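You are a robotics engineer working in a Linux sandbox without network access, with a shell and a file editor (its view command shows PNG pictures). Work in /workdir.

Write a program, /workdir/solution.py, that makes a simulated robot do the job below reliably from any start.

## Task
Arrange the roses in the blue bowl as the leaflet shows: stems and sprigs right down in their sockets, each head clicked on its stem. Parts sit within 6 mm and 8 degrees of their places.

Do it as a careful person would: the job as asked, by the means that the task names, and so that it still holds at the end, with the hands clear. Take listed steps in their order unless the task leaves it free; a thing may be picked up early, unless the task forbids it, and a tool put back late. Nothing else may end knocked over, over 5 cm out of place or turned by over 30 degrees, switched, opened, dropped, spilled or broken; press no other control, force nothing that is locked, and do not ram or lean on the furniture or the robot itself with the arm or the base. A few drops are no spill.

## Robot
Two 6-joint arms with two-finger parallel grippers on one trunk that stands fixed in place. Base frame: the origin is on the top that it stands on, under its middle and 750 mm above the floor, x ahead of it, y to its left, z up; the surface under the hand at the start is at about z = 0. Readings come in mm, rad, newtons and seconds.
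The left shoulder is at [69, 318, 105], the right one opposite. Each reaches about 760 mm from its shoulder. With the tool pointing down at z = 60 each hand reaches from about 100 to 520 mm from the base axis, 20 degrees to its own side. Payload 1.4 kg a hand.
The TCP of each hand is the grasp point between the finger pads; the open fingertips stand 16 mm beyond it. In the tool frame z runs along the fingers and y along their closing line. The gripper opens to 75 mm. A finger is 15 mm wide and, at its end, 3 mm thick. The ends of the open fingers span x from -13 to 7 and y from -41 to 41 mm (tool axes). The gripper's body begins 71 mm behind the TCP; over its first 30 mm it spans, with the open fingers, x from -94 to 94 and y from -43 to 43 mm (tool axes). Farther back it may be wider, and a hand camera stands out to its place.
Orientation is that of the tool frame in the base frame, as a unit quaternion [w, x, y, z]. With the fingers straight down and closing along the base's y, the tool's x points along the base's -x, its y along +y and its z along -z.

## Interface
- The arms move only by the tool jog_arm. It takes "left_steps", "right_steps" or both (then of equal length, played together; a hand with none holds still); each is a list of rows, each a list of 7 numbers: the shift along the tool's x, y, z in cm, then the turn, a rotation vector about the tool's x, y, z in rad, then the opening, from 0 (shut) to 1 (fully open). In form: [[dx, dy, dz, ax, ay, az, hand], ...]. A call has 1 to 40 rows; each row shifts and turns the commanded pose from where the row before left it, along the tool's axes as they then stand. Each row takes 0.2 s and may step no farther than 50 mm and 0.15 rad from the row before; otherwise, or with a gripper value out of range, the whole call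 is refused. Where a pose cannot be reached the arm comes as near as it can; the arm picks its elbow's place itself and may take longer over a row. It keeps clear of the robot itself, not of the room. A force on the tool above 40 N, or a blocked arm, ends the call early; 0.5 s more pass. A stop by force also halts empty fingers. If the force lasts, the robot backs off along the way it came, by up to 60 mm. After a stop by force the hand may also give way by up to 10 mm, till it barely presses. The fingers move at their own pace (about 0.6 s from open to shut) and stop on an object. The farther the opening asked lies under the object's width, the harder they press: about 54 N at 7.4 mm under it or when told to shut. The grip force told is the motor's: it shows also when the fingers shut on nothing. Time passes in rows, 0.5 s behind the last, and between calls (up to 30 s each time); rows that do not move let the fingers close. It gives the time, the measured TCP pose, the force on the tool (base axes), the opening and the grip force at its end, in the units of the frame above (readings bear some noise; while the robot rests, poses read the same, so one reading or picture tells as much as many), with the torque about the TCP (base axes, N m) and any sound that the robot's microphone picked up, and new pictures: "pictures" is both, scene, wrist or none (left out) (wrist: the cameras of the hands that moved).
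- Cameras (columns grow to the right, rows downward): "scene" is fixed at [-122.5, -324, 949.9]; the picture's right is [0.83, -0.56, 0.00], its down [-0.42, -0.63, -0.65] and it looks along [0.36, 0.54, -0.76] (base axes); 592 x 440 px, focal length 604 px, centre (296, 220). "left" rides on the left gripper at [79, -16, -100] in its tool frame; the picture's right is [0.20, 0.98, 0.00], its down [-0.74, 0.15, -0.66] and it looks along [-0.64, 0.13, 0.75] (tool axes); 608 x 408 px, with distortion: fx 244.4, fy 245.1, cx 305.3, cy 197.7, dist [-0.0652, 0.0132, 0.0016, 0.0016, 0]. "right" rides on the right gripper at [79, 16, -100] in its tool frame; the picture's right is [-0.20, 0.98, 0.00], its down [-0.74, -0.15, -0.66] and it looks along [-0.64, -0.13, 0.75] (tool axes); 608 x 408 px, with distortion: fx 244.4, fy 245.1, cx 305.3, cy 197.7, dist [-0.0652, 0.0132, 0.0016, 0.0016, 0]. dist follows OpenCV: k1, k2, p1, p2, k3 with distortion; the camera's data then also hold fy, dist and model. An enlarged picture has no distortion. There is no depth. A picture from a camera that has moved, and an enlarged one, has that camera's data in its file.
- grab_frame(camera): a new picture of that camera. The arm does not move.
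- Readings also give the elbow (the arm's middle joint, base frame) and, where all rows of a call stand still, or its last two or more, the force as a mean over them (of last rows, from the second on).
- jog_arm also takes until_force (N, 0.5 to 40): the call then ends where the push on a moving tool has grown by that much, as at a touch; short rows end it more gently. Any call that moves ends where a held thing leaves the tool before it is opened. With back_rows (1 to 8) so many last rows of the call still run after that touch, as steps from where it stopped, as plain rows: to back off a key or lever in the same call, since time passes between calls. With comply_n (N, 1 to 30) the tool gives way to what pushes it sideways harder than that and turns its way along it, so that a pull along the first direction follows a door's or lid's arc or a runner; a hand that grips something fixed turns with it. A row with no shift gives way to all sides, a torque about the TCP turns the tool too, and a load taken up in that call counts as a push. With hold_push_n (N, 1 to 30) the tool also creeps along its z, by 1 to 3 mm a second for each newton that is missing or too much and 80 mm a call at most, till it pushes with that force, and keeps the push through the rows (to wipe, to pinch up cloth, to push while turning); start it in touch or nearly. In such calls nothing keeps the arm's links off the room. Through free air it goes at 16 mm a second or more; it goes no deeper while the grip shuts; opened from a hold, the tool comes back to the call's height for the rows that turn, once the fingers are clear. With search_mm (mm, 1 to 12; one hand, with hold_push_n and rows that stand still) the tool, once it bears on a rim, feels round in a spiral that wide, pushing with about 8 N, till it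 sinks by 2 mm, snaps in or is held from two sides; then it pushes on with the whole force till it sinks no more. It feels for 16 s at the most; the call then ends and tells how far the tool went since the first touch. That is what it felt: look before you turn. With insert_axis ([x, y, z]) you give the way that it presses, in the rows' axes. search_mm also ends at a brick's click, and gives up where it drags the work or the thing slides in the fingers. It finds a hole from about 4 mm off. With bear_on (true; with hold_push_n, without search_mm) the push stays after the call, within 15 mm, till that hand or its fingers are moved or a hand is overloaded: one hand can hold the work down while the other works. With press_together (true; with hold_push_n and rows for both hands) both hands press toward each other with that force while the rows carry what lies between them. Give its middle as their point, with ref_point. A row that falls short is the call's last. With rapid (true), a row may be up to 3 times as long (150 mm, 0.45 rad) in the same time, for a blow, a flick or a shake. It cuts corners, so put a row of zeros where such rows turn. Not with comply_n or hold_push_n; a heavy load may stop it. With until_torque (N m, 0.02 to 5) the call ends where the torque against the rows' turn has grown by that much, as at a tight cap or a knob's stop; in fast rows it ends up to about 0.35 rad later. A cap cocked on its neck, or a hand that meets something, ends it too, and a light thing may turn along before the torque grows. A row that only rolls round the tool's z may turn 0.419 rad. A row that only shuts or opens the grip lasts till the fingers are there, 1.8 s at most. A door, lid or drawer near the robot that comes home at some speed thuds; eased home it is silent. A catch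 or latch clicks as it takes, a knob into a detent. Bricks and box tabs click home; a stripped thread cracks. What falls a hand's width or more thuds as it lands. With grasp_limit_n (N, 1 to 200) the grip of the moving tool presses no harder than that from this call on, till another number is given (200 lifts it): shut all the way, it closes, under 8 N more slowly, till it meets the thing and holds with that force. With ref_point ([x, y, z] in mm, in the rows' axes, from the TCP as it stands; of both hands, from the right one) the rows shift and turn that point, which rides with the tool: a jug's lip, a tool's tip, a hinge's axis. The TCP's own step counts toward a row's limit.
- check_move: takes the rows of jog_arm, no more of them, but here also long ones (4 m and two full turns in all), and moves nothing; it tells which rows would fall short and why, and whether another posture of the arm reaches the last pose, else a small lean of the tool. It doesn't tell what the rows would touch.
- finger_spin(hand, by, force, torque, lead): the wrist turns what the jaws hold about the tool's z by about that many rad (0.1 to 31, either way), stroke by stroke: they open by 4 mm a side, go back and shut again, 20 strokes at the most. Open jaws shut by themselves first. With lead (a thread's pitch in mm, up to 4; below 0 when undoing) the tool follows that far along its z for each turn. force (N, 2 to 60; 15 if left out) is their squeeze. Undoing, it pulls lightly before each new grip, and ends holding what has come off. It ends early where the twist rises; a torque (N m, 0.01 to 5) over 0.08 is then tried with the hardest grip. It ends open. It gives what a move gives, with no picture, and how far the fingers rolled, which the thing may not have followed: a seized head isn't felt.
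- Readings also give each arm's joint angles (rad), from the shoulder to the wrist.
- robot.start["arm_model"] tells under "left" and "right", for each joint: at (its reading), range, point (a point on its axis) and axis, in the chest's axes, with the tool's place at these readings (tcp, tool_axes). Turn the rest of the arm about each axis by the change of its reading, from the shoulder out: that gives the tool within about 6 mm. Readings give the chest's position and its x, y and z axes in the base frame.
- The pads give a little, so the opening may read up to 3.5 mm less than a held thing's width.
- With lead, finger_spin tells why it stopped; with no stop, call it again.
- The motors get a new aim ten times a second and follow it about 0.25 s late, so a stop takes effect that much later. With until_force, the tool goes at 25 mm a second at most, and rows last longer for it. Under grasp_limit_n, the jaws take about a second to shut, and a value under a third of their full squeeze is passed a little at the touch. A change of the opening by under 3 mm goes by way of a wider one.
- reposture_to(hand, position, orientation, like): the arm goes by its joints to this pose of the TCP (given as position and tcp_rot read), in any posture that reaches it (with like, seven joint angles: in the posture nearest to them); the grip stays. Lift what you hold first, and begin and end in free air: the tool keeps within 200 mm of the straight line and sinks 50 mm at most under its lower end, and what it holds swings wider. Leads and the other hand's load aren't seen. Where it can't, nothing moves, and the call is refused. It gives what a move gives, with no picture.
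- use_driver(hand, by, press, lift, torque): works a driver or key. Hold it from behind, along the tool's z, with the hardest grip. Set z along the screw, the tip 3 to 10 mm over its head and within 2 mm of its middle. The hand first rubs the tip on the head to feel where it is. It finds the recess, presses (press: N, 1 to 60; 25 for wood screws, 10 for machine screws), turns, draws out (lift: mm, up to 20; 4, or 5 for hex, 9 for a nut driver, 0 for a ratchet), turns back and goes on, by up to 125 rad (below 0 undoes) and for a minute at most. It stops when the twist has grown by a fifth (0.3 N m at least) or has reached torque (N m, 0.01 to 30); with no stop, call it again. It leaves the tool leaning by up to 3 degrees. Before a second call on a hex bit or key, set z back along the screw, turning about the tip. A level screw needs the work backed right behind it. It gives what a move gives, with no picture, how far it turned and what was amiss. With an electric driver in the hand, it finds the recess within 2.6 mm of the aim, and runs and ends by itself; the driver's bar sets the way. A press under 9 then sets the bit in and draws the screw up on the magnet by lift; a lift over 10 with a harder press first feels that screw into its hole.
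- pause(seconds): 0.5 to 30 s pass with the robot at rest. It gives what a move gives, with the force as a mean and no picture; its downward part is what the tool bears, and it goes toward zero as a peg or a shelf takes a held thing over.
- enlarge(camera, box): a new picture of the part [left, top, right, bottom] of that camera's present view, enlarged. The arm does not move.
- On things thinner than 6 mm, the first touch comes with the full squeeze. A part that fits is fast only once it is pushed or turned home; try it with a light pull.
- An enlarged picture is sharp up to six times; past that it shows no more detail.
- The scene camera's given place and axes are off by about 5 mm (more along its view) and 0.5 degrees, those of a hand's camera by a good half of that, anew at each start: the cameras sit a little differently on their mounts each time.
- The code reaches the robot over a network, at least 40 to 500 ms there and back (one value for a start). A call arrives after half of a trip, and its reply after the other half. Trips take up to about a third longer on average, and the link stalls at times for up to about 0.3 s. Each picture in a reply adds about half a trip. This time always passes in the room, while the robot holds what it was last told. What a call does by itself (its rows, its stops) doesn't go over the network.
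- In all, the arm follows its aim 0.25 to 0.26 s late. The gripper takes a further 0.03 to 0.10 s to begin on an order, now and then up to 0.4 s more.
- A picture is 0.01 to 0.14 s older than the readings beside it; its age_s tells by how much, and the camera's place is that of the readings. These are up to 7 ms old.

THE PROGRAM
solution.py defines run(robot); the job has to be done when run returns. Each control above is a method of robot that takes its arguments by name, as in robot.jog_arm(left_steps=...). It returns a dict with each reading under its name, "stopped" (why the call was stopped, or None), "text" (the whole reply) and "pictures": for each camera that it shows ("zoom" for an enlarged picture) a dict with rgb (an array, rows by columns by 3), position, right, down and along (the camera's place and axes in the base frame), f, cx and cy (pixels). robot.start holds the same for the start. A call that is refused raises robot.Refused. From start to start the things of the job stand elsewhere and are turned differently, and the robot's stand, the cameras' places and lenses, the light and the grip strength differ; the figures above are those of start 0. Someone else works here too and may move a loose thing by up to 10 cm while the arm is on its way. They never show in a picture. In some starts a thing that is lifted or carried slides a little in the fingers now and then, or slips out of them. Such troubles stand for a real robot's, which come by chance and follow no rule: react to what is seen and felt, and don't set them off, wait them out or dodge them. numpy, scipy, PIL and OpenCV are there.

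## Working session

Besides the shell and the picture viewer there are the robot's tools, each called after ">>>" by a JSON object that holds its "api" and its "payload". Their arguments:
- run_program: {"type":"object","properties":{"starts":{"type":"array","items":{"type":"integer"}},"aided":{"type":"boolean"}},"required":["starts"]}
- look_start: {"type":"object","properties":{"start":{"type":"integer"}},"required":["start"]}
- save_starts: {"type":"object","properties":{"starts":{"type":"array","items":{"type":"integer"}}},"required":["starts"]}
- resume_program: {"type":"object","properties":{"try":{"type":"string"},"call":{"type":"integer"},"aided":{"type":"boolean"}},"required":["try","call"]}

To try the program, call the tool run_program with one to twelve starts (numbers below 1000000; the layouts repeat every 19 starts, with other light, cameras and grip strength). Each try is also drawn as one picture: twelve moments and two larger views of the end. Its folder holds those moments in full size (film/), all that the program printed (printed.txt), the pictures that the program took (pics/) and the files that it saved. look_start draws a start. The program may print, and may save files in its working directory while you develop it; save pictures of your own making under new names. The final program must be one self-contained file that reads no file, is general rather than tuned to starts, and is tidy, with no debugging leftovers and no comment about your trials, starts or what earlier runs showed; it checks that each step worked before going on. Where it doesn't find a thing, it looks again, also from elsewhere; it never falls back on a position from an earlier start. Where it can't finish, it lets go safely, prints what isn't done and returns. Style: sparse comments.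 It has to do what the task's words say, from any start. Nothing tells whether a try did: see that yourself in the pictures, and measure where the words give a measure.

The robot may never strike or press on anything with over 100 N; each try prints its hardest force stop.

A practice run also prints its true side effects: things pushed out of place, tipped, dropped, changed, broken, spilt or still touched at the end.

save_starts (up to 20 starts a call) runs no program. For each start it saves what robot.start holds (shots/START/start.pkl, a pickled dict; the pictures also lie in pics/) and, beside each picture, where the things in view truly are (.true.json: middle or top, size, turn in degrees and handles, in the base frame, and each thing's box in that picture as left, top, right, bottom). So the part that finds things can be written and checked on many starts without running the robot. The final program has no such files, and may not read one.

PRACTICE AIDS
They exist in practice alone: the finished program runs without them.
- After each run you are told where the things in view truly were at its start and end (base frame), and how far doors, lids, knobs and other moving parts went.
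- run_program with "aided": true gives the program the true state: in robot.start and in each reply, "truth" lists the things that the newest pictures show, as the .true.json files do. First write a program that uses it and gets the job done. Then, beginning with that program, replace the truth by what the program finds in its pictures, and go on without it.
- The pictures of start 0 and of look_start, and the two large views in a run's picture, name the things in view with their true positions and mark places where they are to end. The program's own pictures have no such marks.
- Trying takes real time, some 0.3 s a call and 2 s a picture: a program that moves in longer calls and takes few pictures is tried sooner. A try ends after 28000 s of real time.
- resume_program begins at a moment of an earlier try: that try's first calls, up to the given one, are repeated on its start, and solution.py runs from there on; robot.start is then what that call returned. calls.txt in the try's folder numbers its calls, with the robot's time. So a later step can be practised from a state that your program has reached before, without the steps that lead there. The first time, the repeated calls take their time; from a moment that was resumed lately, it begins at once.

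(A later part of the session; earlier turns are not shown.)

```bash
cd /workdir && ls && wc -l src/*.py && cat build.sh && cat src/a_base.py src/b_arm.py
```

```text
__pycache__
bowlfit.pkl
bowlfit.py
build.sh
dev.py
exp.py
final.py
harness.py
kin.py
kinfit.py
main.py
pics
runs
shots
sol_dev.py
solution.py
src
src_011
start0
tools
vis.py
  152 src/a_base.py
  253 src/b_arm.py
  365 src/c_view.py
  190 src/d_plan.py
  190 src/e_find.py
  643 src/f_job.py
 1793 total
#!/bin/sh
cd /workdir; cat src/[a-z]_*.py > main.py; grep -v '#dev$' main.py > final.py
"""Arranges the roses in the blue bowl. One hand sets each part while the other hand's camera watches from the side.

Lengths are in mm. A part is a line: its foot and the unit axis from its foot to its top.
"""
from collections import Counter, namedtuple
from functools import cached_property
from itertools import permutations, product

import cv2
import numpy as np
from scipy.ndimage import gaussian_filter1d, map_coordinates, maximum_filter
from scipy.optimize import least_squares
from scipy.spatial.transform import Rotation

cv2.setNumThreads(1)
norm = np.linalg.norm
DEG = np.pi / 180
EX, EY, UP = np.eye(3)


class Trouble(Exception):
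    pass


# ---------------------------------------------------------------- geometry

def vec(*x):
    return np.array(x, float)


def unit(v):
    return v / (norm(v, axis=-1, keepdims=True) + 1e-12)


def dot(a, b):
    return np.sum(a * b, axis=-1)


def across(v, axis):
    return v - dot(v, axis)[..., None] * axis


def angle(a, b):
    return np.arccos(np.clip(dot(unit(a), unit(b)), -1, 1))


def normals(axis):
    u = unit(np.cross(axis, UP if abs(axis[2]) < .9 else EX))
    return u, np.cross(axis, u)


def rot(w):
    w = np.asarray(w, float)
    return Rotation.from_rotvec(w.reshape(-1, 3)).as_matrix().reshape(w.shape + (3,))


def rotvec(R):
    return Rotation.from_matrix(R.reshape(-1, 3, 3)).as_rotvec().reshape(R.shape[:-1])


def turn_onto(a, b):
    return unit(np.cross(a, b)) * angle(a, b)


def frame(R=np.eye(3), p=np.zeros(3)):
    T = np.zeros(np.broadcast_shapes(np.shape(R)[:-2], np.shape(p)[:-1]) + (4, 4))
    T[..., :3, :3], T[..., :3, 3], T[..., 3, 3] = R, p, 1
    return T


def inverse(T):
    R = np.swapaxes(T[..., :3, :3], -1, -2)
    return frame(R, -(R @ T[..., :3, 3:])[..., 0])


def apply(T, p):
    return p @ np.swapaxes(T[..., :3, :3], -1, -2) + (T[:3, 3] if T.ndim == 2 else T[:, None, :3, 3])


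def screw(shift, turn=np.zeros(3), pivot=np.zeros(3)):
    R = rot(turn)
    return frame(R, pivot - R @ pivot + shift)


def heading(a):
    return np.stack([np.cos(a), np.sin(a), 0 * a], -1)


class Line(namedtuple('Line', 'foot axis')):
    def at(self, s):
        return self.foot + np.multiply.outer(s, self.axis)

    def moved(self, T):
        return Line(apply(T, self.foot), T[:3, :3] @ self.axis)

    def slid(self, s):
        return Line(self.at(s), self.axis)

    def gap(self, p):
        return norm(across(p - self.foot, self.axis), axis=-1)


def capsule(a, b, radius):
    return np.r_[a, b, radius]


def moved_capsules(T, capsules):
    return np.c_[apply(T, capsules[:, :3]), apply(T, capsules[:, 3:6]), capsules[:, 6]]


def beads(capsules):
    """Spheres that fill the capsules: centres and radii."""
    rows = np.concatenate([np.linspace(np.r_[c[:3], c[6]], c[3:], int(np.ceil(norm(c[3:6] - c[:3]) / (5 + c[6]))) + 1) for c in capsules])
    return rows[:, :3], rows[:, 3]


def capsule_gaps(points, capsules):
    """Distances from points (..., 3) to the skins of capsules (n, 7), as (..., n)."""
    points, capsules = np.float32(points), np.float32(capsules)
    a, u = capsules[:, :3], capsules[:, 3:6] - capsules[:, :3]
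    uu = dot(u, u) + 1e-6
    along = points @ u.T - dot(a, u)
    t = np.clip(along / uu, 0, 1)
    square = dot(points, points)[..., None] - 2 * points @ a.T + dot(a, a) - 2 * t * along + t * t * uu
    return np.sqrt(np.maximum(square, 0)) - capsules[:, 6]


def hits(starts, sights, capsules):
    """How far along each line of sight each capsule is met, as (lines, capsules); inf where it is missed."""
    length = norm(capsules[:, 3:6] - capsules[:, :3], axis=1)
    u = unit(capsules[:, 3:6] - capsules[:, :3])
    w, sight = starts[..., None, :] - capsules[:, :3], sights[:, None]
    k = dot(sight, u)
    t = np.clip((dot(w, u) - k * dot(w, sight)) / np.maximum(1 - k * k, 1e-6), 0, length)
    near = t[..., None] * u - w
    s = dot(near, sight)
    return np.where((norm(near - s[..., None] * sight, axis=2) < capsules[:, 6]) & (s > 0), s, np.inf)


def screened(points, eye, capsules):
    """Which of the capsules stand between the eye and each point, as (points, capsules)."""
    return hits(points, unit(eye - points), capsules) < norm(eye - points, axis=1)[:, None]


def widened(capsules, by):
    return capsules + np.r_[np.zeros(6), by]


def sphere(count):
    """Directions spread evenly, from straight up to straight down."""
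    z = np.linspace(1, -1, count)
    return heading(np.arange(count) * 2.39996) * np.sqrt(1 - z * z)[:, None] + np.outer(z, UP)


# ---------------------------------------------------------------- arms

class Arm:
    """One arm. Joint angles count from the square posture; 'true' poses come from a calibration by its camera."""

    JOINTS = [0, 1, 3, 4, 5, 6]
    SQUARE = vec(0, 0, 90, 0, 90, 0) * DEG
    AXES = np.array([UP, EY, EY, EY, -UP, EX])
    # joint zeros, sag of the three pitch joints, shift and turn of the base, shift and turn of the camera
    SPREAD = np.r_[vec(1, 1.2, 1.5, 3, 2.5, 3.5, .6, .6, .3) * DEG, 8, 8, 4, vec(.4, .4, .8) * DEG, 2, 2, 2, [.35 * DEG] * 3]
    WIGGLE = .012 * vec(1, 1, -1, 1, 1, 1)
    # a finger in slices, in the tool frame: z, least x, greatest x, half its thickness
    FINGER = ((13, -10, 4, 3), (7, -14, 3, 4), (-1, -21, 2, 5), (-11, -29, 1, 6.5), (-23, -38, -2, 9), (-38, -52, -5, 12), (-57, -85, -7, 14))

    def __init__(self, robot, name):
        self.robot, self.name = robot, name
        model = robot.start['arm_model'][name]
        at, limits, points, axes = (np.array(model[k], float)[self.JOINTS] for k in ('at', 'range', 'point', 'axis'))
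        chest = np.array(robot.start['chest position'])
        T, self.pivots, self.sign = np.eye(4), np.zeros((6, 3)), np.ones(6)
        for i in range(6):
            self.pivots[i] = apply(T, points[i] + chest)
            self.sign[i] = np.sign(T[:3, :3] @ axes[i] @ self.AXES[i])
            T = T @ screw(0, unit(axes[i]) * (self.SQUARE[i] - at[i]), points[i] + chest)
        self.tool = frame(np.array([-UP, EY, EX]).T, apply(T, model['tcp'] + chest))
        self.pivots[:, 1] = self.tool[1, 3] = self.pivots[0, 1]
        self.pivots[4:, 2] = self.pivots[3, 2]
        self.limits = np.sort((limits - self.SQUARE[:, None]) * self.sign[:, None], axis=1)
        self.limits[2, 0], self.limits[4] = -1.05, (-1.48, 1.48)  # short of a straight elbow and a locked wrist
        self.params, self.fixes = np.zeros(len(self.SPREAD)), []
        self.read(robot.start)
        self.mount = inverse(self.fk(self.q)) @ picture_pose(robot.start['pictures'][name])
        self.aim, self.opening, self.heard = self.q, 75., ''
        self.held = self.mate = self.way_out = None

    def read(self, reply):
        q = (np.array(reply[self.name + '_joint angles'])[self.JOINTS] - self.SQUARE) * self.sign
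        spots = self.fk(q + np.r_[np.zeros((1, 6)), 1e-5 * np.eye(6)])[:, :3, 3]
        self.q = q + np.linalg.pinv((spots[1:] - spots[0]).T / 1e-5) @ (reply[self.name + '_position'] - spots[0])
        self.width = reply[self.name + '_gripper_width']
        self.force = np.array(reply[self.name + '_wrist_force'])

    def links(self, q):
        T, out = np.eye(4), []
        for i, (axis, pivot) in enumerate(zip(self.AXES, self.pivots)):
            K = np.cross(np.eye(3), axis)
            a = q[..., i, None, None]
            R = np.eye(3) + np.sin(a) * K + (1 - np.cos(a)) * (K @ K)
            T = T @ frame(R, pivot - R @ pivot)
            out.append(T)
        return out

    def fk(self, q):
        return self.links(q)[-1] @ self.tool

    def ik(self, T):
        """Joint angles for tool poses; NaN where the arm is too short."""
        base, shoulder, elbow, wrist, cross = self.pivots[:5]
        D = T @ inverse(self.tool)
        w = D[..., :3, :3] @ cross + D[..., :3, 3] - base
        yaw = np.arctan2(w[..., 1], w[..., 0])
        R = rot(-np.multiply.outer(yaw, UP)) @ D[..., :3, :3]
        pitch = np.arctan2(-R[..., 2, 0], R[..., 0, 0])
        pitch = np.where(pitch < -2, pitch + 2 * np.pi, pitch)
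        x = np.hypot(w[..., 0], w[..., 1]) + base[0] - shoulder[0] - (cross - wrist)[0] * np.cos(pitch)
        z = w[..., 2] + base[2] - shoulder[2] + (cross - wrist)[0] * np.sin(pitch)
        upper, fore = norm(elbow - shoulder), norm(wrist - elbow)
        with np.errstate(invalid='ignore'):
            bend = np.arccos((x * x + z * z - upper ** 2 - fore ** 2) / (2 * upper * fore))
        lift = np.arctan2(x, z) - np.arctan2(fore * np.sin(bend), upper + fore * np.cos(bend))
        bend = bend - np.arctan2((wrist - elbow)[0], (wrist - elbow)[2])
        side = -np.arcsin(np.clip(R[..., 1, 0], -1, 1))
        return np.stack([yaw, lift, bend, pitch - lift - bend, side, np.arctan2(-R[..., 1, 2], R[..., 1, 1])], -1)

    def margin(self, q):
        """How far the joints are from their limits and the wrist from the base's axis, in rad."""
        room = np.minimum(q - self.limits[:, 0], self.limits[:, 1] - q).min(-1)
        slant, spans = np.cumsum(q[..., 1:4], -1), np.diff(self.pivots[1:5], axis=0)
        ahead = np.cos(slant) @ spans[:, 0] + np.sin(slant) @ spans[:, 2]
        return np.nan_to_num(np.minimum(room, (ahead + 5) / 250), nan=-1)

    def bent(self, q, p):
        slant = np.cumsum(q[..., 1:4], -1)
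        lever = np.stack([np.sin(slant[..., 0]), np.cos(slant[..., 1] - .24), np.cos(slant[..., 2])], -1)
        extra = np.zeros(np.broadcast_shapes(q.shape, p[..., :6].shape))
        extra[..., 1:4] = p[..., 6:9] * lever
        return q + p[..., :6] + extra

    def stand(self, p):
        R = rot(p[..., 12:15])
        return frame(R, self.pivots[0] - R @ self.pivots[0] + p[..., 9:12])

    def true_pose(self, q, p=None):
        p = self.params if p is None else p
        return self.stand(p) @ self.fk(self.bent(q, p))

    def true_mount(self, p=None):
        p = self.params if p is None else p
        return self.mount @ frame(rot(p[..., 18:21]), p[..., 15:18])

    def joints_for(self, T):
        goal = self.ik(inverse(self.stand(self.params)) @ T)
        q = goal - self.params[:6]
        for _ in range(2):
            q = q + goal - self.bent(q, self.params)
        return q

    @property
    def pose(self):
        return self.true_pose(self.q)

    @property
    def camera(self):
        return self.pose @ self.true_mount()

    @property
    def carried(self):
        return self.held.moved(self.pose)

    def shows(self, poses, point):
        """Whether a point lies well inside the camera's picture at these tool poses."""
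        c = (inverse(poses @ self.true_mount()) @ np.r_[point, 1])[..., :3]
        return (abs(c[..., 0]) < c[..., 2]) & (abs(c[..., 1]) < .73 * c[..., 2])

    def learn(self, camera, pivot, covariance):
        """Adds a measured camera pose (covariance of shift and turn about pivot) and fits the calibration anew."""
        self.fixes.append((self.q, camera, pivot, covariance + np.diag(vec(*[.35] * 3, *[.12 * DEG] * 3) ** 2)))
        del self.fixes[10:-30]
        self.calibrate()

    def calibrate(self):
        q, cameras, pivots, covariances = (np.array(x) for x in zip(*self.fixes))
        weights = np.linalg.inv(np.linalg.cholesky(covariances))
        n = len(self.SPREAD)
        for _ in range(3):
            p = self.params + np.r_[np.zeros((1, n)), 1e-3 * np.diag(self.SPREAD)]
            E = self.true_pose(q, p[:, None]) @ self.true_mount(p[:, None]) @ inverse(cameras)
            shift = (E[..., :3, :3] @ pivots[..., None])[..., 0] + E[..., :3, 3] - pivots
            r = (weights @ np.concatenate([shift, rotvec(E[..., :3, :3])], -1)[..., None])[..., 0]
            r = r / np.sqrt(1 + dot(r[0], r[0]) / 40)[:, None] ** (len(q) > 3)
            r = np.c_[r.reshape(n + 1, -1), p / self.SPREAD]
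            self.params = self.params - np.linalg.lstsq((r[1:] - r[0]).T / 1e-3, r[0], rcond=None)[0] * self.SPREAD

    def shape(self, opening):
        """Capsules round the links in the square posture: [(link, capsules)], the fingers first."""
        base, shoulder, elbow, wrist = self.pivots[:4]
        lens = self.mount[:3, 3] + vec(3, 0, -10)
        fingers = [capsule(vec(a, y, z), vec(b, y, z), r) for z, a, b, r in self.FINGER for y in vec(1, -1) * (opening / 2 + r)]
        hand = [capsule(vec(-80, y, -78), vec(-14, y, -78), 20) for y in (-22, 22)]
        hand += [capsule(vec(-44, 0, -105), vec(-44, 0, -170), 31), capsule(vec(-10, 0, -122), lens, 8), capsule(lens, lens, 19)]
        joint = [capsule(vec(-85, 0, -166), vec(-112, 0, -166), 35), capsule(vec(-44, 0, -205), vec(-44, 0, -240), 37)]
        stand = [capsule(base + vec(x, -85, -22), base + vec(x, 85, -22), 25) for x in (-18, 18)] + [capsule(base, base + 44 * UP, 54)]
        fingers, hand, joint = (moved_capsules(self.tool, np.array(c)) for c in (fingers, hand, joint))
        return [(5, fingers), (5, hand), (3, joint), (2, capsule(elbow + 30 * UP, wrist, 40)[None]),
                (1, capsule(shoulder, elbow, 42)[None]), (6, np.array(stand))]

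    def frames(self, q, true=True):
        p = self.params * true
        stand = self.stand(p)
        return [stand @ T for T in self.links(self.bent(q, p))] + [stand]

    def body(self, q=None, opening=None, true=True):
        frames = self.frames(self.q if q is None else q, true)
        return np.concatenate([moved_capsules(frames[i], c) for i, c in self.shape(self.width if opening is None else opening)])

    def rows(self, path):
        T = self.fk(np.array([self.aim, *path]))
        D = inverse(T[:-1]) @ T[1:]
        return {self.name + '_steps': np.c_[D[:, :3, 3] / 10, rotvec(D[:, :3, :3]), np.full(len(D), self.opening / 75)].tolist()}

    def play(self, path, **options):
        """Commands joint angles, one set a row."""
        for k in range(0, len(path), 40):
            chunk = path[k:k + 40]
            reply = self.robot.jog_arm(**self.rows(chunk), **options)
            self.read(reply)
            self.mate.read(reply)
            self.heard += ' ' + str(reply.get('heard', ''))
            self.aim = chunk[-1]
            if reply['stopped'] or 'out of reach' in reply['text']:
                self.aim = self.q
                raise Trouble('the %s arm was stopped: %s' % (self.name, reply['stopped'] or 'out of reach'))

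    def can_play(self, path):
        text = self.robot.check_move(**self.rows(path[:40]))['text']
        LOG('check', self.name, text[:300], self.aim, path[-1]) if 'every row is in reach' not in text else 0  #dev
        return 'fall short' not in text

    def between(self, a, b, pace=1.):
        T = self.fk(a + np.linspace(0, 1, 9)[:, None] * (b - a))
        D = inverse(T[:-1]) @ T[1:]
        size = max(norm(D[:, :3, 3], axis=1).max() / 45, norm(rotvec(D[:, :3, :3]), axis=1).max() / .135)
        n = int(8 * size / pace) + 1
        return list(a + np.arange(1, n + 1)[:, None] / n * (b - a))

    def straight(self, T, step):
        """Joint angles along a straight line from the commanded pose to T."""
        start = self.true_pose(self.aim)
        shift, turn = T[:3, 3] - start[:3, 3], rotvec(T[:3, :3] @ start[:3, :3].T)
        n = int(max(norm(shift) / step, norm(turn) / .08)) + 1
        u = np.arange(1, n + 1)[:, None] / n
        path = self.joints_for(frame(rot(turn * u) @ start[:3, :3], start[:3, 3] + shift * u))
        if self.margin(path).min() < 0:
            raise Trouble('the %s arm cannot reach along the way' % self.name)
        return list(path)

    def wiggle(self, q, size=1., rows=6):
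        """Rows that shake the joints out of their friction, so that they come to rest on q."""
        return [q + size * self.WIGGLE * (-1) ** k * (1 - k / rows) for k in range(rows)] + [q]

    def follow(self, way):
        """Goes through way points in joint angles, as far as the robot finds them in reach."""
        path = [q for a, b in zip([self.aim] + way, way) for q in self.between(a, b, .6 if self.held else .8) + [b]]
        for k in range(0, len(path), 40):
            if not self.can_play(path[k:]):
                return False
            self.play(path[k:k + 40])
        return True

    def back_out(self):
        """Leaves a tight place by the straight way that it came."""
        goal, self.way_out = self.way_out, None
        if goal is not None:
            self.play(self.straight(self.true_pose(goal), 10))

    def shift(self, by, step=10):
        self.play(self.straight(screw(by) @ self.true_pose(self.aim), step))

    def settle(self, T, tolerance=.9):
        """Goes straight to a pose and comes to rest on it."""
        for _ in range(2):
            self.play(self.straight(T, 12)[:-1] + self.wiggle(self.joints_for(T)))
            self.aim, miss = self.q, norm(self.pose[:3, 3] - T[:3, 3])
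            if miss < tolerance:
                break
        LOG('settle', self.name, _, self.pose[:3, 3] - T[:3, 3]) if miss > 1.5 else 0  #dev
        if miss > 6:
            raise Trouble('something is in the way of the %s hand' % self.name)

    def approach(self, T, touch):
        """Goes straight to a pose in a tight place; with touch, down till the fingertips or the load bear lightly."""
        if not self.can_play(self.straight(T, 12)):
            raise Trouble('the %s arm cannot get there' % self.name)
        self.way_out = self.aim
        self.settle(screw(12 * touch * UP) @ T, 1.5)
        if touch:
            self.shift(-15 * UP, 4)

    def grip(self, opening, **options):
        self.opening = float(np.clip(opening, 0, 75))
        self.play([self.aim], **options)
```

```bash
cd /workdir && cat src/c_view.py src/d_plan.py
```

```text
# ---------------------------------------------------------------- pictures

def picture_pose(picture):
    R = Rotation.from_matrix(np.c_[picture['right'], picture['down'], picture['along']]).as_matrix()
    return frame(R, picture['position'])


class View:
    """An undistorted picture with its camera's true pose, and maps of the colours that matter."""

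    def __init__(self, picture, pose, gains=1.):
        self.rgb, self.f, self.pose, self.gains = picture['rgb'], picture['f'], pose, gains
        self.centre = vec(picture['cx'], picture['cy']) - .5
        self.size = vec(*self.rgb.shape[1::-1])
        self.screens, self.bodies, self.arm = MAST, MAST, None

    @property
    def eye(self):
        return self.pose[:3, 3]

    def pixel(self, points, pose=None):
        pose = self.pose if pose is None else pose
        c = (points - pose[:3, 3]) @ pose[:3, :3]
        return self.f * c[..., :2] / np.maximum(c[..., 2:], 1) + self.centre

    def scale(self, points):
        return self.f / np.maximum((points - self.eye) @ self.pose[:3, 2], 1)

    def ray(self, pixels):
        xy = (pixels - self.centre) / self.f
        return unit(xy @ self.pose[:3, :2].T + self.pose[:3, 2])

    def on_level(self, pixels, z):
        d = self.ray(pixels)
        return self.eye + d * ((z - self.eye[2]) / d[..., 2])[..., None]

    def contains(self, pixels, border=2):
        return np.all((pixels > border) & (pixels < self.size - 1 - border), axis=-1)

    def sees(self, points):
        return self.contains(self.pixel(points)) & ~screened(points, self.eye, self.screens).any(1)

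    def open_range(self, screens):
        """For each pixel, how far one sees before one of the screens comes."""
        u, v = np.meshgrid(*(np.arange(2.5, n + 2.5, 6) for n in self.size))
        reach = hits(self.eye, self.ray(np.c_[u.ravel(), v.ravel()]), screens).min(1).reshape(u.shape)
        return np.float32(reach).repeat(6, 0).repeat(6, 1)

    def sample(self, image, pixels):
        return map_coordinates(image, [pixels[..., 1], pixels[..., 0]], order=1, mode='nearest')

    @cached_property
    def planes(self):
        r, g, b = cv2.split(cv2.GaussianBlur(self.rgb.astype(np.float32), (0, 0), .6) * np.float32(self.gains))
        return r, g, b, r + g + b + 30

    @cached_property
    def red(self):
        r, g, b, total = self.planes
        return np.clip((r - np.maximum(g, b)) / total * 4 - .3, 0, 1)

    @cached_property
    def green(self):
        r, g, b, total = self.planes
        return np.clip((g - np.maximum(r, b)) / total * 7, 0, 1)

    @cached_property
    def blue(self):
        r, g, b, total = self.planes
        return np.clip((b - r) / total * 5 - .2, 0, 1)

    @cached_property
    def white(self):
        r, g, b, total = self.planes
        return np.minimum(np.minimum(r, g), b) / 160

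    @cached_property
    def light(self):
        return np.log(self.planes[3])

    @cached_property
    def crimson(self):
        r, g, b, total = self.planes
        return np.clip((r - np.maximum(g, b)) / total * 8 - 1.7, 0, 1)

    @cached_property
    def stalk(self):
        valley = cv2.morphologyEx(self.light, cv2.MORPH_BLACKHAT, np.ones((19, 19), np.uint8))
        return np.clip(cv2.dilate(np.minimum(self.green, valley), np.ones((3, 3), np.uint8)) * 3 - .2, 0, 1)

    @cached_property
    def bloom(self):
        r, g, b, total = (cv2.GaussianBlur(plane, (0, 0), 1.5) for plane in self.planes)
        return np.clip(np.minimum((g - np.maximum(r, b)) / total / .012, self.grain / .1 - .5), 0, 1)

    @cached_property
    def grain(self):
        return cv2.GaussianBlur(abs(self.light - cv2.GaussianBlur(self.light, (0, 0), 2)), (0, 0), 2)

    @cached_property
    def pale(self):
        r, g, b, total = (cv2.GaussianBlur(plane, (0, 0), 1) for plane in self.planes)
        cool, leafy = (b - r) / total, (2 * g - r - b) / total
        tests = [(.02 - cool) / .012, (cool + .075) / .025, (.05 - abs(leafy)) / .02, self.grain / .03 - .3]
        return np.clip(np.min(tests, axis=0), 0, 1)

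    def edges(self, points, outward, tangents, maps, reach, least=.12):
        """Looks along each outline point's normal, reach mm either way, for the fall of its colour map."""
        at = self.pixel(points)
        n = unit((self.pixel(points + .1 * tangents) - at)[:, ::-1] * [1, -1])
        n *= np.sign(dot(n, self.pixel(points + .1 * outward) - at))[:, None]
        span = max(reach * np.median(self.scale(points)), 2)
        step = max(.5, span / 20)
        offsets = np.arange(-span - 3 * step, span + 3.1 * step, step)
        probes = at[:, None] + offsets[:, None] * n[:, None]
        profile = np.zeros(probes.shape[:2])
        for name in set(maps):
            profile[maps == name] = self.sample(getattr(self, name), probes[maps == name])
        blur = max(.8, span / 8) / step
        fall = -2.5 * blur * gaussian_filter1d(profile, blur, axis=1, order=1, mode='nearest')
        k = np.argmax((fall * np.exp(-.5 * (offsets / span) ** 2))[:, 1:-1], 1) + 1
        a, b, c = (fall[np.arange(len(k)), k + j] for j in (-1, 0, 1))
        d = offsets[k] + step * np.clip((a - c) / (2 * np.minimum(a - 2 * b + c, -1e-9)), -1, 1)
        good = (b > least) & (abs(d) < span) & self.contains(at, span / 2 + 2)
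        return at + n * d[:, None], n, good * np.clip(b / .4, 0, 1)


# ---------------------------------------------------------------- the bowl

Socket = namedtuple('Socket', 'colour line radius bore')
BOARD_Z, RIM_Z, RIM_OUT, RIM_IN = 8., 78.6, 62., 57.8
BOWL_MIDDLE = vec(0, 0, 85)


def bowl_sockets():
    """The sockets in the bowl's own frame; each line starts at the mouth and points out of it."""
    rings = (('red', 16.2, 96.8, 12, 6.08, 3.85, 0), ('white', 42., 93.8, 30, 6.45, 4.1, 60), ('green', 44.9, 93.8, 30, 5.15, 3.1, 0))
    return [Socket(colour, Line(out * spread + z * UP, out * np.sin(lean * DEG) + UP * np.cos(lean * DEG)), radius, bore)
            for colour, spread, z, lean, radius, bore, first in rings for out in heading((first + vec(0, 120, 240)) * DEG)]


SOCKETS = bowl_sockets()
TUBES = np.array([capsule(s.line.at(-2), s.line.at(-40), s.radius + .7) for s in SOCKETS])


def bowl_outline(eye):
    """The visible edges of the bowl, in its own frame: points, outward normals, tangents and colour maps."""
    pieces = []

    def add(points, outward, tangents, colour, keep, tube=-1):
        n = len(points)
        pieces.append([np.broadcast_to(x, (n, 3))[keep] for x in (points, outward, tangents)]
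                      + [np.full(n, x)[keep] for x in (colour, tube)])

    def over_rim(points):
        sight = unit(eye - points)
        return norm((points + sight * ((RIM_Z - points[:, 2:]) / sight[:, 2:]))[:, :2], axis=1)

    out = heading(np.arange(0, 360, 4) * DEG)
    along = np.cross(UP, out)
    sight = unit(eye - out * RIM_OUT - RIM_Z * UP)
    add(out * RIM_OUT + RIM_Z * UP, out, along, 'blue', dot(sight, out) < .45 * abs(sight[:, 2]))
    add(out * RIM_IN + RIM_Z * UP, -out, along, 'blue', (dot(sight, out) > 0) & (sight[:, 2] > .1))
    foot = out * 45.7 + 11.4 * UP
    add(foot, out, along, 'blue', (over_rim(foot) > RIM_OUT + 6) & (dot(eye - foot, out) > 0))
    ring = heading(np.arange(16) * np.pi / 8)[:, :2]
    for i, (colour, line, radius, bore) in enumerate(SOCKETS):
        out = ring @ normals(line.axis)
        along, sight = np.cross(line.axis, out), unit(eye - line.foot)
        top = sight @ line.axis
        add(line.foot + out * radius, out, along, colour, (out @ sight < 0) & (top > -.05), i)
        add(line.foot + out * bore, -out, along, 'light', (out @ sight > 0) & (top > .4), i)
        toward = across(eye - line.foot, line.axis)
        k = min(radius / norm(toward), 1)
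        for sign in (1, -1):
            side = sign * np.cross(line.axis, unit(toward)) * np.sqrt(1 - k * k) + unit(toward) * k
            points = line.at(-np.linspace(2, 23, 8)) + side * radius
            add(points, side, line.axis, colour, ((points[:, 2] > RIM_Z) | (over_rim(points) < RIM_IN - 1)) & (top < .95), i)
    points, outward, tangents, maps, tube = (np.concatenate(x) for x in zip(*pieces))
    keep = ~(screened(points, eye, TUBES) & (tube[:, None] != np.arange(9))).any(1)
    return points[keep], outward[keep], tangents[keep], maps[keep]


def placed_outline(view, bowl):
    points, outward, tangents, maps = bowl_outline(apply(inverse(bowl), view.eye))
    return apply(bowl, points), outward @ bowl[:3, :3].T, tangents @ bowl[:3, :3].T, maps


def match_bowl(view, bowl, reach):
    """The picture shift that lays the bowl's outline best on its colours, and its score."""
    points, outward, _, maps = placed_outline(view, bowl)
    scale = view.scale(apply(bowl, BOWL_MIDDLE))
    shrink = min(1, .8 / scale)
    n = int(reach * scale * shrink) + 1
    score = np.zeros((2 * n + 1, 2 * n + 1), np.float32)
    for name, weight in (('red', 1), ('green', 1), ('blue', 1), ('white', .7)):
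        image = np.pad(cv2.resize(getattr(view, name), None, fx=shrink, fy=shrink, interpolation=cv2.INTER_AREA), 2 * n, 'edge')
        image = cv2.GaussianBlur(image, (0, 0), .8)
        for sign in (1, -1):
            at = (view.pixel((points - 2 * sign * outward)[maps == name]) + .5) * shrink + n
            for x, y in np.clip(at, 0, vec(*image.shape[::-1]) - 2 * n - 1).astype(int):
                score += sign * weight * image[y:y + 2 * n + 1, x:x + 2 * n + 1]
    return score.max(), (vec(*np.unravel_index(score.argmax(), score.shape)[::-1]) - n) / shrink


def swing_to_bowl(view, bowl, reach):
    """Turns a roughly known camera till the bowl lies where the picture shows it."""
    middle, start, tries = apply(bowl, BOWL_MIDDLE), view.pose, []
    sight = unit(middle - view.eye)
    for roll in (-.09, -.045, 0, .045, .09):
        for nearer in (-12, 0, 12):
            view.pose = screw(sight * nearer, sight * roll, start[:3, 3]) @ start
            tries.append((*match_bowl(view, bowl, reach), view.pose))
    _, shift, view.pose = max(tries, key=lambda t: t[0])
    at = view.pixel(middle)
    view.pose = screw(0, turn_onto(view.ray(at + shift), view.ray(at)), view.eye) @ view.pose


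def blue_spots(view):
    """Places on the table that may be the bowl's middle, the bluest first."""
    x, y = np.meshgrid(np.arange(100, 620, 4.), np.arange(-450, 500, 4.))
    grid = np.stack([x, y, np.full(x.shape, 65.)], -1)
    pixels = view.pixel(grid)
    blue = (view.sample(view.blue, pixels) > .6) * view.contains(pixels).astype(np.float32)
    score = cv2.GaussianBlur(blue, (0, 0), 11)
    peaks = (score == maximum_filter(score, 15)) & (score > .04)
    return grid[peaks][np.argsort(-score[peaks])[:4]] + 20 * UP


def place_bowl(view, spot):
    """The upright pose near a spot in which the bowl best matches the view."""
    bowl = frame(p=spot * [1, 1, 0])
    for reach, turns in ((36, range(0, 120, 12)), (6, range(-8, 9, 2))):
        tries = [bowl @ frame(rot(UP * turn * DEG)) for turn in turns]
        (_, shift), bowl = max(((match_bowl(view, b, reach), b) for b in tries), key=lambda t: t[0][0])
        middle = apply(bowl, BOWL_MIDDLE)
        bowl = screw(view.on_level(view.pixel(middle) + shift, middle[2]) - middle) @ bowl
    return bowl


def register(view, bowl, reaches=(2.5, 1.5, 1), spread=(3, 1.5)):
    """Moves the view's pose till the bowl's edges fit. Gives its covariance about the bowl's middle, or None."""
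    middle, start = apply(bowl, BOWL_MIDDLE), view.pose
    prior = np.diag(np.repeat([spread[0], spread[1] * DEG], 3) ** -2.)
    x = np.zeros(6)
    for reach in reaches:
        outline = placed_outline(view, bowl)
        seen = view.sees(outline[0])
        if seen.sum() < 40:
            view.pose = start
            return None
        points, outward, tangents, maps = (a[seen] for a in outline)
        found, n, strength = view.edges(points, outward, tangents, maps, reach)
        scale = view.scale(points)
        for _ in range(3):
            r = np.array([dot(view.pixel(points, screw(y[:3], y[3:], middle) @ start) - found, n) / scale
                          for y in x + np.r_[np.zeros((1, 6)), 1e-4 * np.eye(6)]])
            J, r = (r[1:] - r[0]).T / 1e-4, r[0]
            w = strength / (1 + (r / (reach / 4)) ** 2) / .6 ** 2
            information = J.T @ (J * w[:, None]) + prior
            x = x - np.linalg.solve(information, J.T @ (w * r) + prior @ x)
        view.pose = screw(x[:3], x[3:], middle) @ start
    fits = (strength > 0) & (abs(r) < np.maximum(.35, .8 / scale))
    if fits.mean() < .5 or fits.sum() < 40:
        view.pose = start
        return None
    return np.linalg.inv(information - .99 * prior)


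def white_balance(view, bowl):
    """Gains that make the white sockets white."""
    lines = [s.line.moved(bowl) for s in SOCKETS if s.colour == 'white']
    pixels = view.pixel(np.concatenate([line.at(-np.arange(11.)) + 6 * unit(across(view.eye - line.foot, line.axis)) for line in lines]))
    colours = np.stack([view.sample(plane, pixels) for plane in view.planes[:3]], 1) / view.gains + 1
    return np.clip(1 / np.median(colours / colours.mean(1, keepdims=True), axis=0), .92, 1.08)


# ---------------------------------------------------------------- rods

def trace_rod(view, line, radius, span, reach, colour='green', swing=None):
    """Finds a rod near the line, between two distances along it.

    Gives a mark (distance along, side direction, offset that way, error) for each end of the stretch seen, or none.
    """
    s = np.linspace(*span, 25)
    points = line.at(s)
    side = unit(np.cross(line.axis, view.eye - line.foot))
    seen = view.sees(points)
    if seen.sum() < 6:
        return []
    s, points = s[seen], points[seen]
    step = .25
    offsets = np.arange(-reach - radius - 2, reach + radius + 2.01, step)
    strip = view.sample(getattr(view, colour), view.pixel(points[:, None] + offsets[:, None] * side))
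    blur = max(.35, .8 / np.median(view.scale(points))) / step
    slope = 2.5 * blur * gaussian_filter1d(strip, blur, axis=1, order=1, mode='nearest')
    k = int(round(radius / step))
    left, right = np.clip(slope[:, :-2 * k], -.2, .4), np.clip(-slope[:, 2 * k:], -.2, .4)
    ridge, middles = (left + right) / 2 + np.minimum(left, right) / 2, offsets[k:-k]
    u = (s - s.mean()) / (s[-1] - s[0])
    swing = min(2 * reach, (swing or .2) * (s[-1] - s[0]))
    swings = np.arange(-swing, swing + .01, 2 * step)
    index = np.arange(len(middles))[:, None, None] + np.rint(swings[:, None] * u / step).astype(int)
    score = ridge[np.arange(len(s)), np.clip(index, 0, len(middles) - 1)].mean(2)
    liked = score * (1 - .3 * (middles[:, None] / reach) ** 2 - .15 * (swings / swing) ** 2)
    i, j = np.unravel_index(liked.argmax(), liked.shape)
    if score[i, j] < .15:
        return []
    middle = points + np.outer(middles[i] + swings[j] * u, side)
    signs, u2 = np.repeat([1., -1.], len(s)), np.tile(u, 2)
    outward = np.outer(signs, side)
    skin = np.tile(middle, (2, 1)) + outward * radius
    found, n, strength = view.edges(skin, outward, line.axis, np.full(len(skin), colour), .9)
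    at = view.pixel(skin)
    r = dot(found - at, n) / dot(view.pixel(skin + side) - at, n)
    J, x = np.c_[np.ones(len(r)), u2, signs], np.zeros(3)
    for _ in range(4):
        w = strength / (1 + ((r - J @ x) / .2) ** 2)
        x = np.linalg.solve(J.T @ (J * w[:, None]) + np.diag([.1, .05, 1]), J.T @ (w * r))
    if min(w[signs > 0].sum(), w[signs < 0].sum()) < .15 * len(s):
        return []
    return [(s[e], side, middles[i] + x[0] + (swings[j] + x[1]) * u[e], .15) for e in (0, -1)]


def bend_line(line, marks, pivot, spread, tilt, slide):
    """The likeliest line, given marks (distance along, direction, offset, error) and its spreads at the pivot."""
    u, v = normals(line.axis)
    rows, values = list(np.diag(1 / vec(spread, spread, tilt, tilt, slide))), [0] * 5
    for s, side, offset, error in marks:
        rows.append(np.r_[np.kron([1, s - pivot], [side @ u, side @ v]), side @ line.axis] / error)
        values.append(offset / error)
    a, b, c, d, e = np.linalg.lstsq(np.array(rows), np.array(values), rcond=None)[0]
    axis = unit(line.axis + c * u + d * v)
    return Line(line.at(pivot + e) + a * u + b * v - pivot * axis, axis)


def aligned(view, line, marks):
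    """The line as this one view's marks would have it."""
    return bend_line(line, marks, np.mean([m[0] for m in marks]), 10, .1 if len(marks) > 1 else 1e-3, 1e-3)


def end_mark(view, line, seen, s, way, reach, radius, colour='green', width=1., error=.4):
    """A mark for the end at s of the rod that shows along the line 'seen'; radius is that of a flat end."""
    sight = unit(line.at(s) - view.eye)
    overhang = way * radius * abs(sight @ line.axis) / norm(np.cross(sight, line.axis))
    t = rod_end(view, seen, s + overhang, way, reach, colour, width)
    if t is None:
        return []
    direction = unit(across(line.axis, sight))
    return [(s, direction, (seen.at(t - overhang) - line.at(s)) @ direction, error)]


def rod_end(view, line, s, way, reach, colour='green', width=1.):
    """Where, within reach of s, the rod ends in that way (+1 or -1) along the line; None if no end shows."""
    t = s + way * np.arange(-reach - 2, reach + 2.01, .25)
    side = unit(np.cross(line.axis, view.eye - line.foot))
    points = line.at(t)
    if view.sees(points[::4]).mean() < .6:
        return None
    profile = view.sample(getattr(view, colour), view.pixel(points[:, None] + np.outer([-width, 0, width], side))).mean(1)
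    fall = -7.5 * gaussian_filter1d(profile, 3, order=1, mode='nearest') * view.contains(view.pixel(points))
    k = np.argmax(fall * (1 - .4 * ((t - s) / (reach + 2)) ** 2))
    return t[k] if fall[k] > .15 and abs(t[k] - s) <= reach else None


# ---------------------------------------------------------------- parts and room to move

Kind = namedtuple('Kind', 'name length radius grip width depth retreat shape')
# radius: of its green shaft; grip: where along it the fingers hold it, and its width there;
# depth: how far it slides onto its seat; retreat: how far the hand then draws back; shape: capsules (from, to, radius)
STEM = Kind('stem', 122, 3, 95, 6, 28.6, 52, ((3, 119, 3),))
SPRIG = Kind('sprig', 120, 2.25, 106, 32, 28.6, 52, ((2, 95, 2.5), (104, 104, 16)))
RED = Kind('red head', 44, 5.5, 28, 49, 9, 38, ((5, 12, 6), (27, 27, 24)))
WHITE = RED._replace(name='white head')
HEADS = (RED, WHITE)
FOLDED, PARKED = vec(-.45, .25, 1.2, 0, 0), vec(0, -.15, 1.1, 0, 0)
LEVERS = vec(450, 450, 350, 240, 170, 110)
MAST = np.array([capsule(vec(0, 0, 10), vec(0, 0, 60), 52), capsule(vec(0, 0, 90), vec(-190, 0, 630), 38)])


class Part:
    def __init__(self, kind, line, doubt=.06):
        self.kind, self.line, self.doubt = kind, line, doubt  # doubt: of its axis, in rad

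    @property
    def upright(self):
        return self.line.axis[2] > .75

    @property
    def spot(self):
        return self.line.at(self.kind.grip)

    @property
    def bottom(self):
        return min(self.line.at(s)[2] - r for a, b, r in self.kind.shape for s in (a, b))

    def capsules(self):
        return np.array([capsule(self.line.at(a), self.line.at(b), r) for a, b, r in self.kind.shape])

    def moved(self, T):
        return Part(self.kind, self.line.moved(T), self.doubt)


class Room:
    """What an arm must keep clear of. Outside the surveyed box there may be low things, and the leaflet stands behind it."""

    def __init__(self, capsules, box, floor=BOARD_Z):
        self.capsules, self.guard, self.box, self.floor = np.concatenate([MAST, *capsules]), MAST, box, floor

    def add_arm(self, arm, q=None, opening=None):
        """The robot guards itself by the poses that it reads, so these count as well as the true ones."""
        self.capsules = np.r_[self.capsules, widened(arm.body(q, opening), 8)]
        self.guard = np.r_[self.guard, widened(arm.body(q, opening, False), 5)]

    def gaps(self, centres):
        x, y, z = np.moveaxis(centres, -1, 0)
        (_, right), (far, left) = self.box
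        beside = np.maximum(np.minimum(y - right, left - y), z - 110)
        behind = far + .42 * z - x
        return np.minimum.reduce([capsule_gaps(centres, self.capsules).min(-1), z - self.floor, beside, behind])

    def clearance(self, arm, q, opening, held=None):
        """The least gap for each set of joint angles; all but the fingers and the held part need 6 mm more."""
        frames, read, shape = arm.frames(q), arm.links(q), arm.shape(opening)
        groups = [(i, c, 6 * (k > 0)) for k, (i, c) in enumerate(shape[:4])]
        if held:
            groups.append((5, moved_capsules(arm.tool, held.capsules()), 0))
        elbow = shape[4][1][:, 3:6]
        gaps = [capsule_gaps(apply(read[1], elbow)[:, 0], self.guard).min(-1) - 48]
        for link, capsules, spare in groups:
            centres, radii = beads(capsules)
            guard = np.r_[self.guard, shape[5][1]]
            gap = np.minimum(self.gaps(apply(frames[link], centres)), capsule_gaps(apply(read[link], centres), guard).min(-1))
            if link == 5:
                gap = np.minimum(gap, capsule_gaps(apply(inverse(read[1]) @ read[5], centres), shape[4][1])[..., 0])
            gaps.append((gap - radii - spare).min(1))
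        return np.min(gaps, axis=0)

    def rate(self, arm, poses, shifts, opening, held=None):
        """How good each tool pose is, together with its shifted copies: above 0 is feasible."""
        q = np.array([arm.joints_for(frame(p=shift) @ poses) for shift in shifts])
        score = np.minimum(arm.margin(q).min(0) * 100 - 4, 20)
        for joints in q:
            alive = score > 0
            if alive.any():
                score[alive] = np.minimum(score[alive], self.clearance(arm, joints[alive], opening, held))
        return score

    def route(self, arm, goal, random):
        """Way points in joint angles from the arm's place to the goal, or None. Two trees grow toward each other."""
        opening, ends = max(arm.width, arm.opening), np.array([arm.q, goal])
        gaps, margin = self.clearance(arm, ends, opening, arm.held), min(arm.margin(ends).min() - .01, .1)
        if not gaps[1] > 0:
            LOG('route ends', arm.name, gaps, goal)  #dev
            return None

        def advance(a, b, spare):
            n = int(norm((b - a) * LEVERS) / 14) + 1
            path = a + np.arange(1, n + 1)[:, None] / n * (b - a)
            wanted = np.minimum(spare, (gaps - 2.5 + norm((path[:, None] - ends) * LEVERS, axis=2) * spare / 250).min(1))
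            for k in range(0, n, 12):
                free = (self.clearance(arm, path[k:k + 12], opening, arm.held) >= wanted[k:k + 12]) & (arm.margin(path[k:k + 12]) > margin)
                if not free.all():
                    return (path[k + free.argmin() - 2] if k + free.argmin() > 1 else None), False
            return b, True

        def grow(tree, target, spare):
            way = min(tree, key=lambda w: norm((w[-1] - target) * LEVERS))
            q, arrived = advance(way[-1], target, spare)
            if q is not None:
                tree.append(way + [q])
            return q, arrived

        trees, lift = ([[ends[0]]], [[ends[1]]]), vec(0, -1, 0, 0, 0, 0)
        for k in range(600):
            spare, side = (18 if k < 300 else 8), k % 2
            target = ends[side] + lift * .12 * (k // 2)
            if k > 9:
                near = trees[side][random.integers(len(trees[side]))][-1]
                target = near + (random.normal(0, 1, 6) + lift * .7) * random.uniform(20, 130) / LEVERS
            target = np.clip(target, arm.limits[:, 0] + margin + .01, arm.limits[:, 1] - margin - .01)
            q, _ = grow(trees[side], target, spare)
            if q is not None and grow(trees[1 - side], q, spare)[1]:
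                way, short = trees[0][-1] + trees[1][-1][-2::-1], []
                while len(way) > 1:
                    way = way[next((i for i in range(len(way) - 1, 1, -1) if advance(way[0], way[i], spare)[1]), 1):]
                    short.append(way[0])
                LOG('route', arm.name, gaps, k, len(short)) if k > 9 else 0  #dev
                return short
        LOG('no route', arm.name, gaps, ends)  #dev
        return None


def hand_poses(line, s, tilt, count=24):
    """Tool poses all round a part, with the TCP at s and the fingers tilted from the way to its foot."""
    e = heading(np.arange(count) * 2 * np.pi / count)[:, :2] @ normals(line.axis)
    x = e * np.cos(tilt) - line.axis * np.sin(tilt)
    z = -e * np.sin(tilt) - line.axis * np.cos(tilt)
    return frame(np.stack([x, np.cross(z, x), z], -1), line.at(s))


def holding(held, line):
    """Tool poses all round a line that lay the held line on it."""
    turns = rot(np.outer(np.arange(36) * 10 * DEG, line.axis)) @ np.c_[(*normals(line.axis), line.axis)]
    return frame(turns, line.foot) @ inverse(frame(np.c_[(*normals(held.axis), held.axis)], held.foot))


def aimed_poses(arm, eyes, target, wide):
    """Tool poses, many for each place of the camera, that show the target beside or, unless wide, between the fingers."""
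    sight, lens = unit(target - eyes), inverse(arm.true_mount())
    down = unit(across(UP, sight))
    spots = [vec(x, -.35, 1) for x in (-.25, 0, .25)]
    if not wide:
        spots += [vec(x, -.4, 1) for x in (-.6, .6)] + [apply(lens, z * UP) for z in (20, 0, -20)]
    turns = np.array([rot(UP * roll) @ rot(turn_onto(spot, UP)) for roll in (-1.5, -1, -.6, -.2, .2, .6, 1, 1.5) for spot in spots])
    R = np.stack([np.cross(down, sight), down, sight], -1)
    return frame(R[:, None] @ turns, eyes[:, None]) @ lens


def viewpoint(arm, target, room, quality, wide=False):
    """The joint angles from which the arm's camera has the best view of the target, and how good that is."""
    a, e, d = (g.ravel() for g in np.meshgrid(np.arange(0, 360, 10) * DEG, vec(-12, -3, 6, 15, 25, 37, 50, 62, 75) * DEG, [170, 230, 290, 350]))
    eyes = target + (heading(a) * np.cos(e)[:, None] + np.outer(np.sin(e), UP)) * d[:, None]
    eyes = eyes[(room.gaps(eyes) > 35) & (norm(eyes - arm.pivots[1], axis=1) < 580)]
    worth = quality(eyes)
    order = np.argsort(-worth)
    best = (-np.inf, None)
    for k in range(0, len(order), 24):
        batch = order[k:k + 24]
        if worth[batch[0]] <= best[0] + .1:
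            break
        q = arm.joints_for(aimed_poses(arm, eyes[batch], target, wide))
        score = worth[batch, None] + np.minimum(arm.margin(q) - .25, 0) - .04 * abs(q - arm.q).sum(-1)
        score = np.where(arm.margin(q) > .06, score, -np.inf)
        rows, columns = np.indices(score.shape)[0, :, :6].ravel(), np.argsort(-score, axis=1)[:, :6].ravel()
        alive = score[rows, columns] > best[0]
        q, score = q[rows, columns][alive], score[rows, columns][alive]
        if len(q):
            folded = np.c_[q[:, :1], np.tile(FOLDED, (len(q), 1))]
            gap = np.min([room.clearance(arm, q + u * (folded - q), 75) + 80 * u for u in (0, .12, .3, .6)], axis=0)
            score = np.where(gap > 14, score + np.minimum(gap - 35, 0) / 40, -np.inf)
            if score.max() > best[0]:
                best = score.max(), q[score.argmax()]
    return best


def openness(eyes, points, blockers, greens):
    """For each eye, the share of the points that it sees, less a part for those with something green behind them."""
    count = len(eyes)
    eyes, points = (x.reshape(-1, 3) for x in np.broadcast_arrays(eyes[:, None], points))
    seen = ~screened(points, eyes, blockers).any(1)
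    muddled = screened(points, 2 * points - eyes, greens).any(1)
    return (seen * (1 - .5 * muddled)).reshape(count, -1).mean(1)
```

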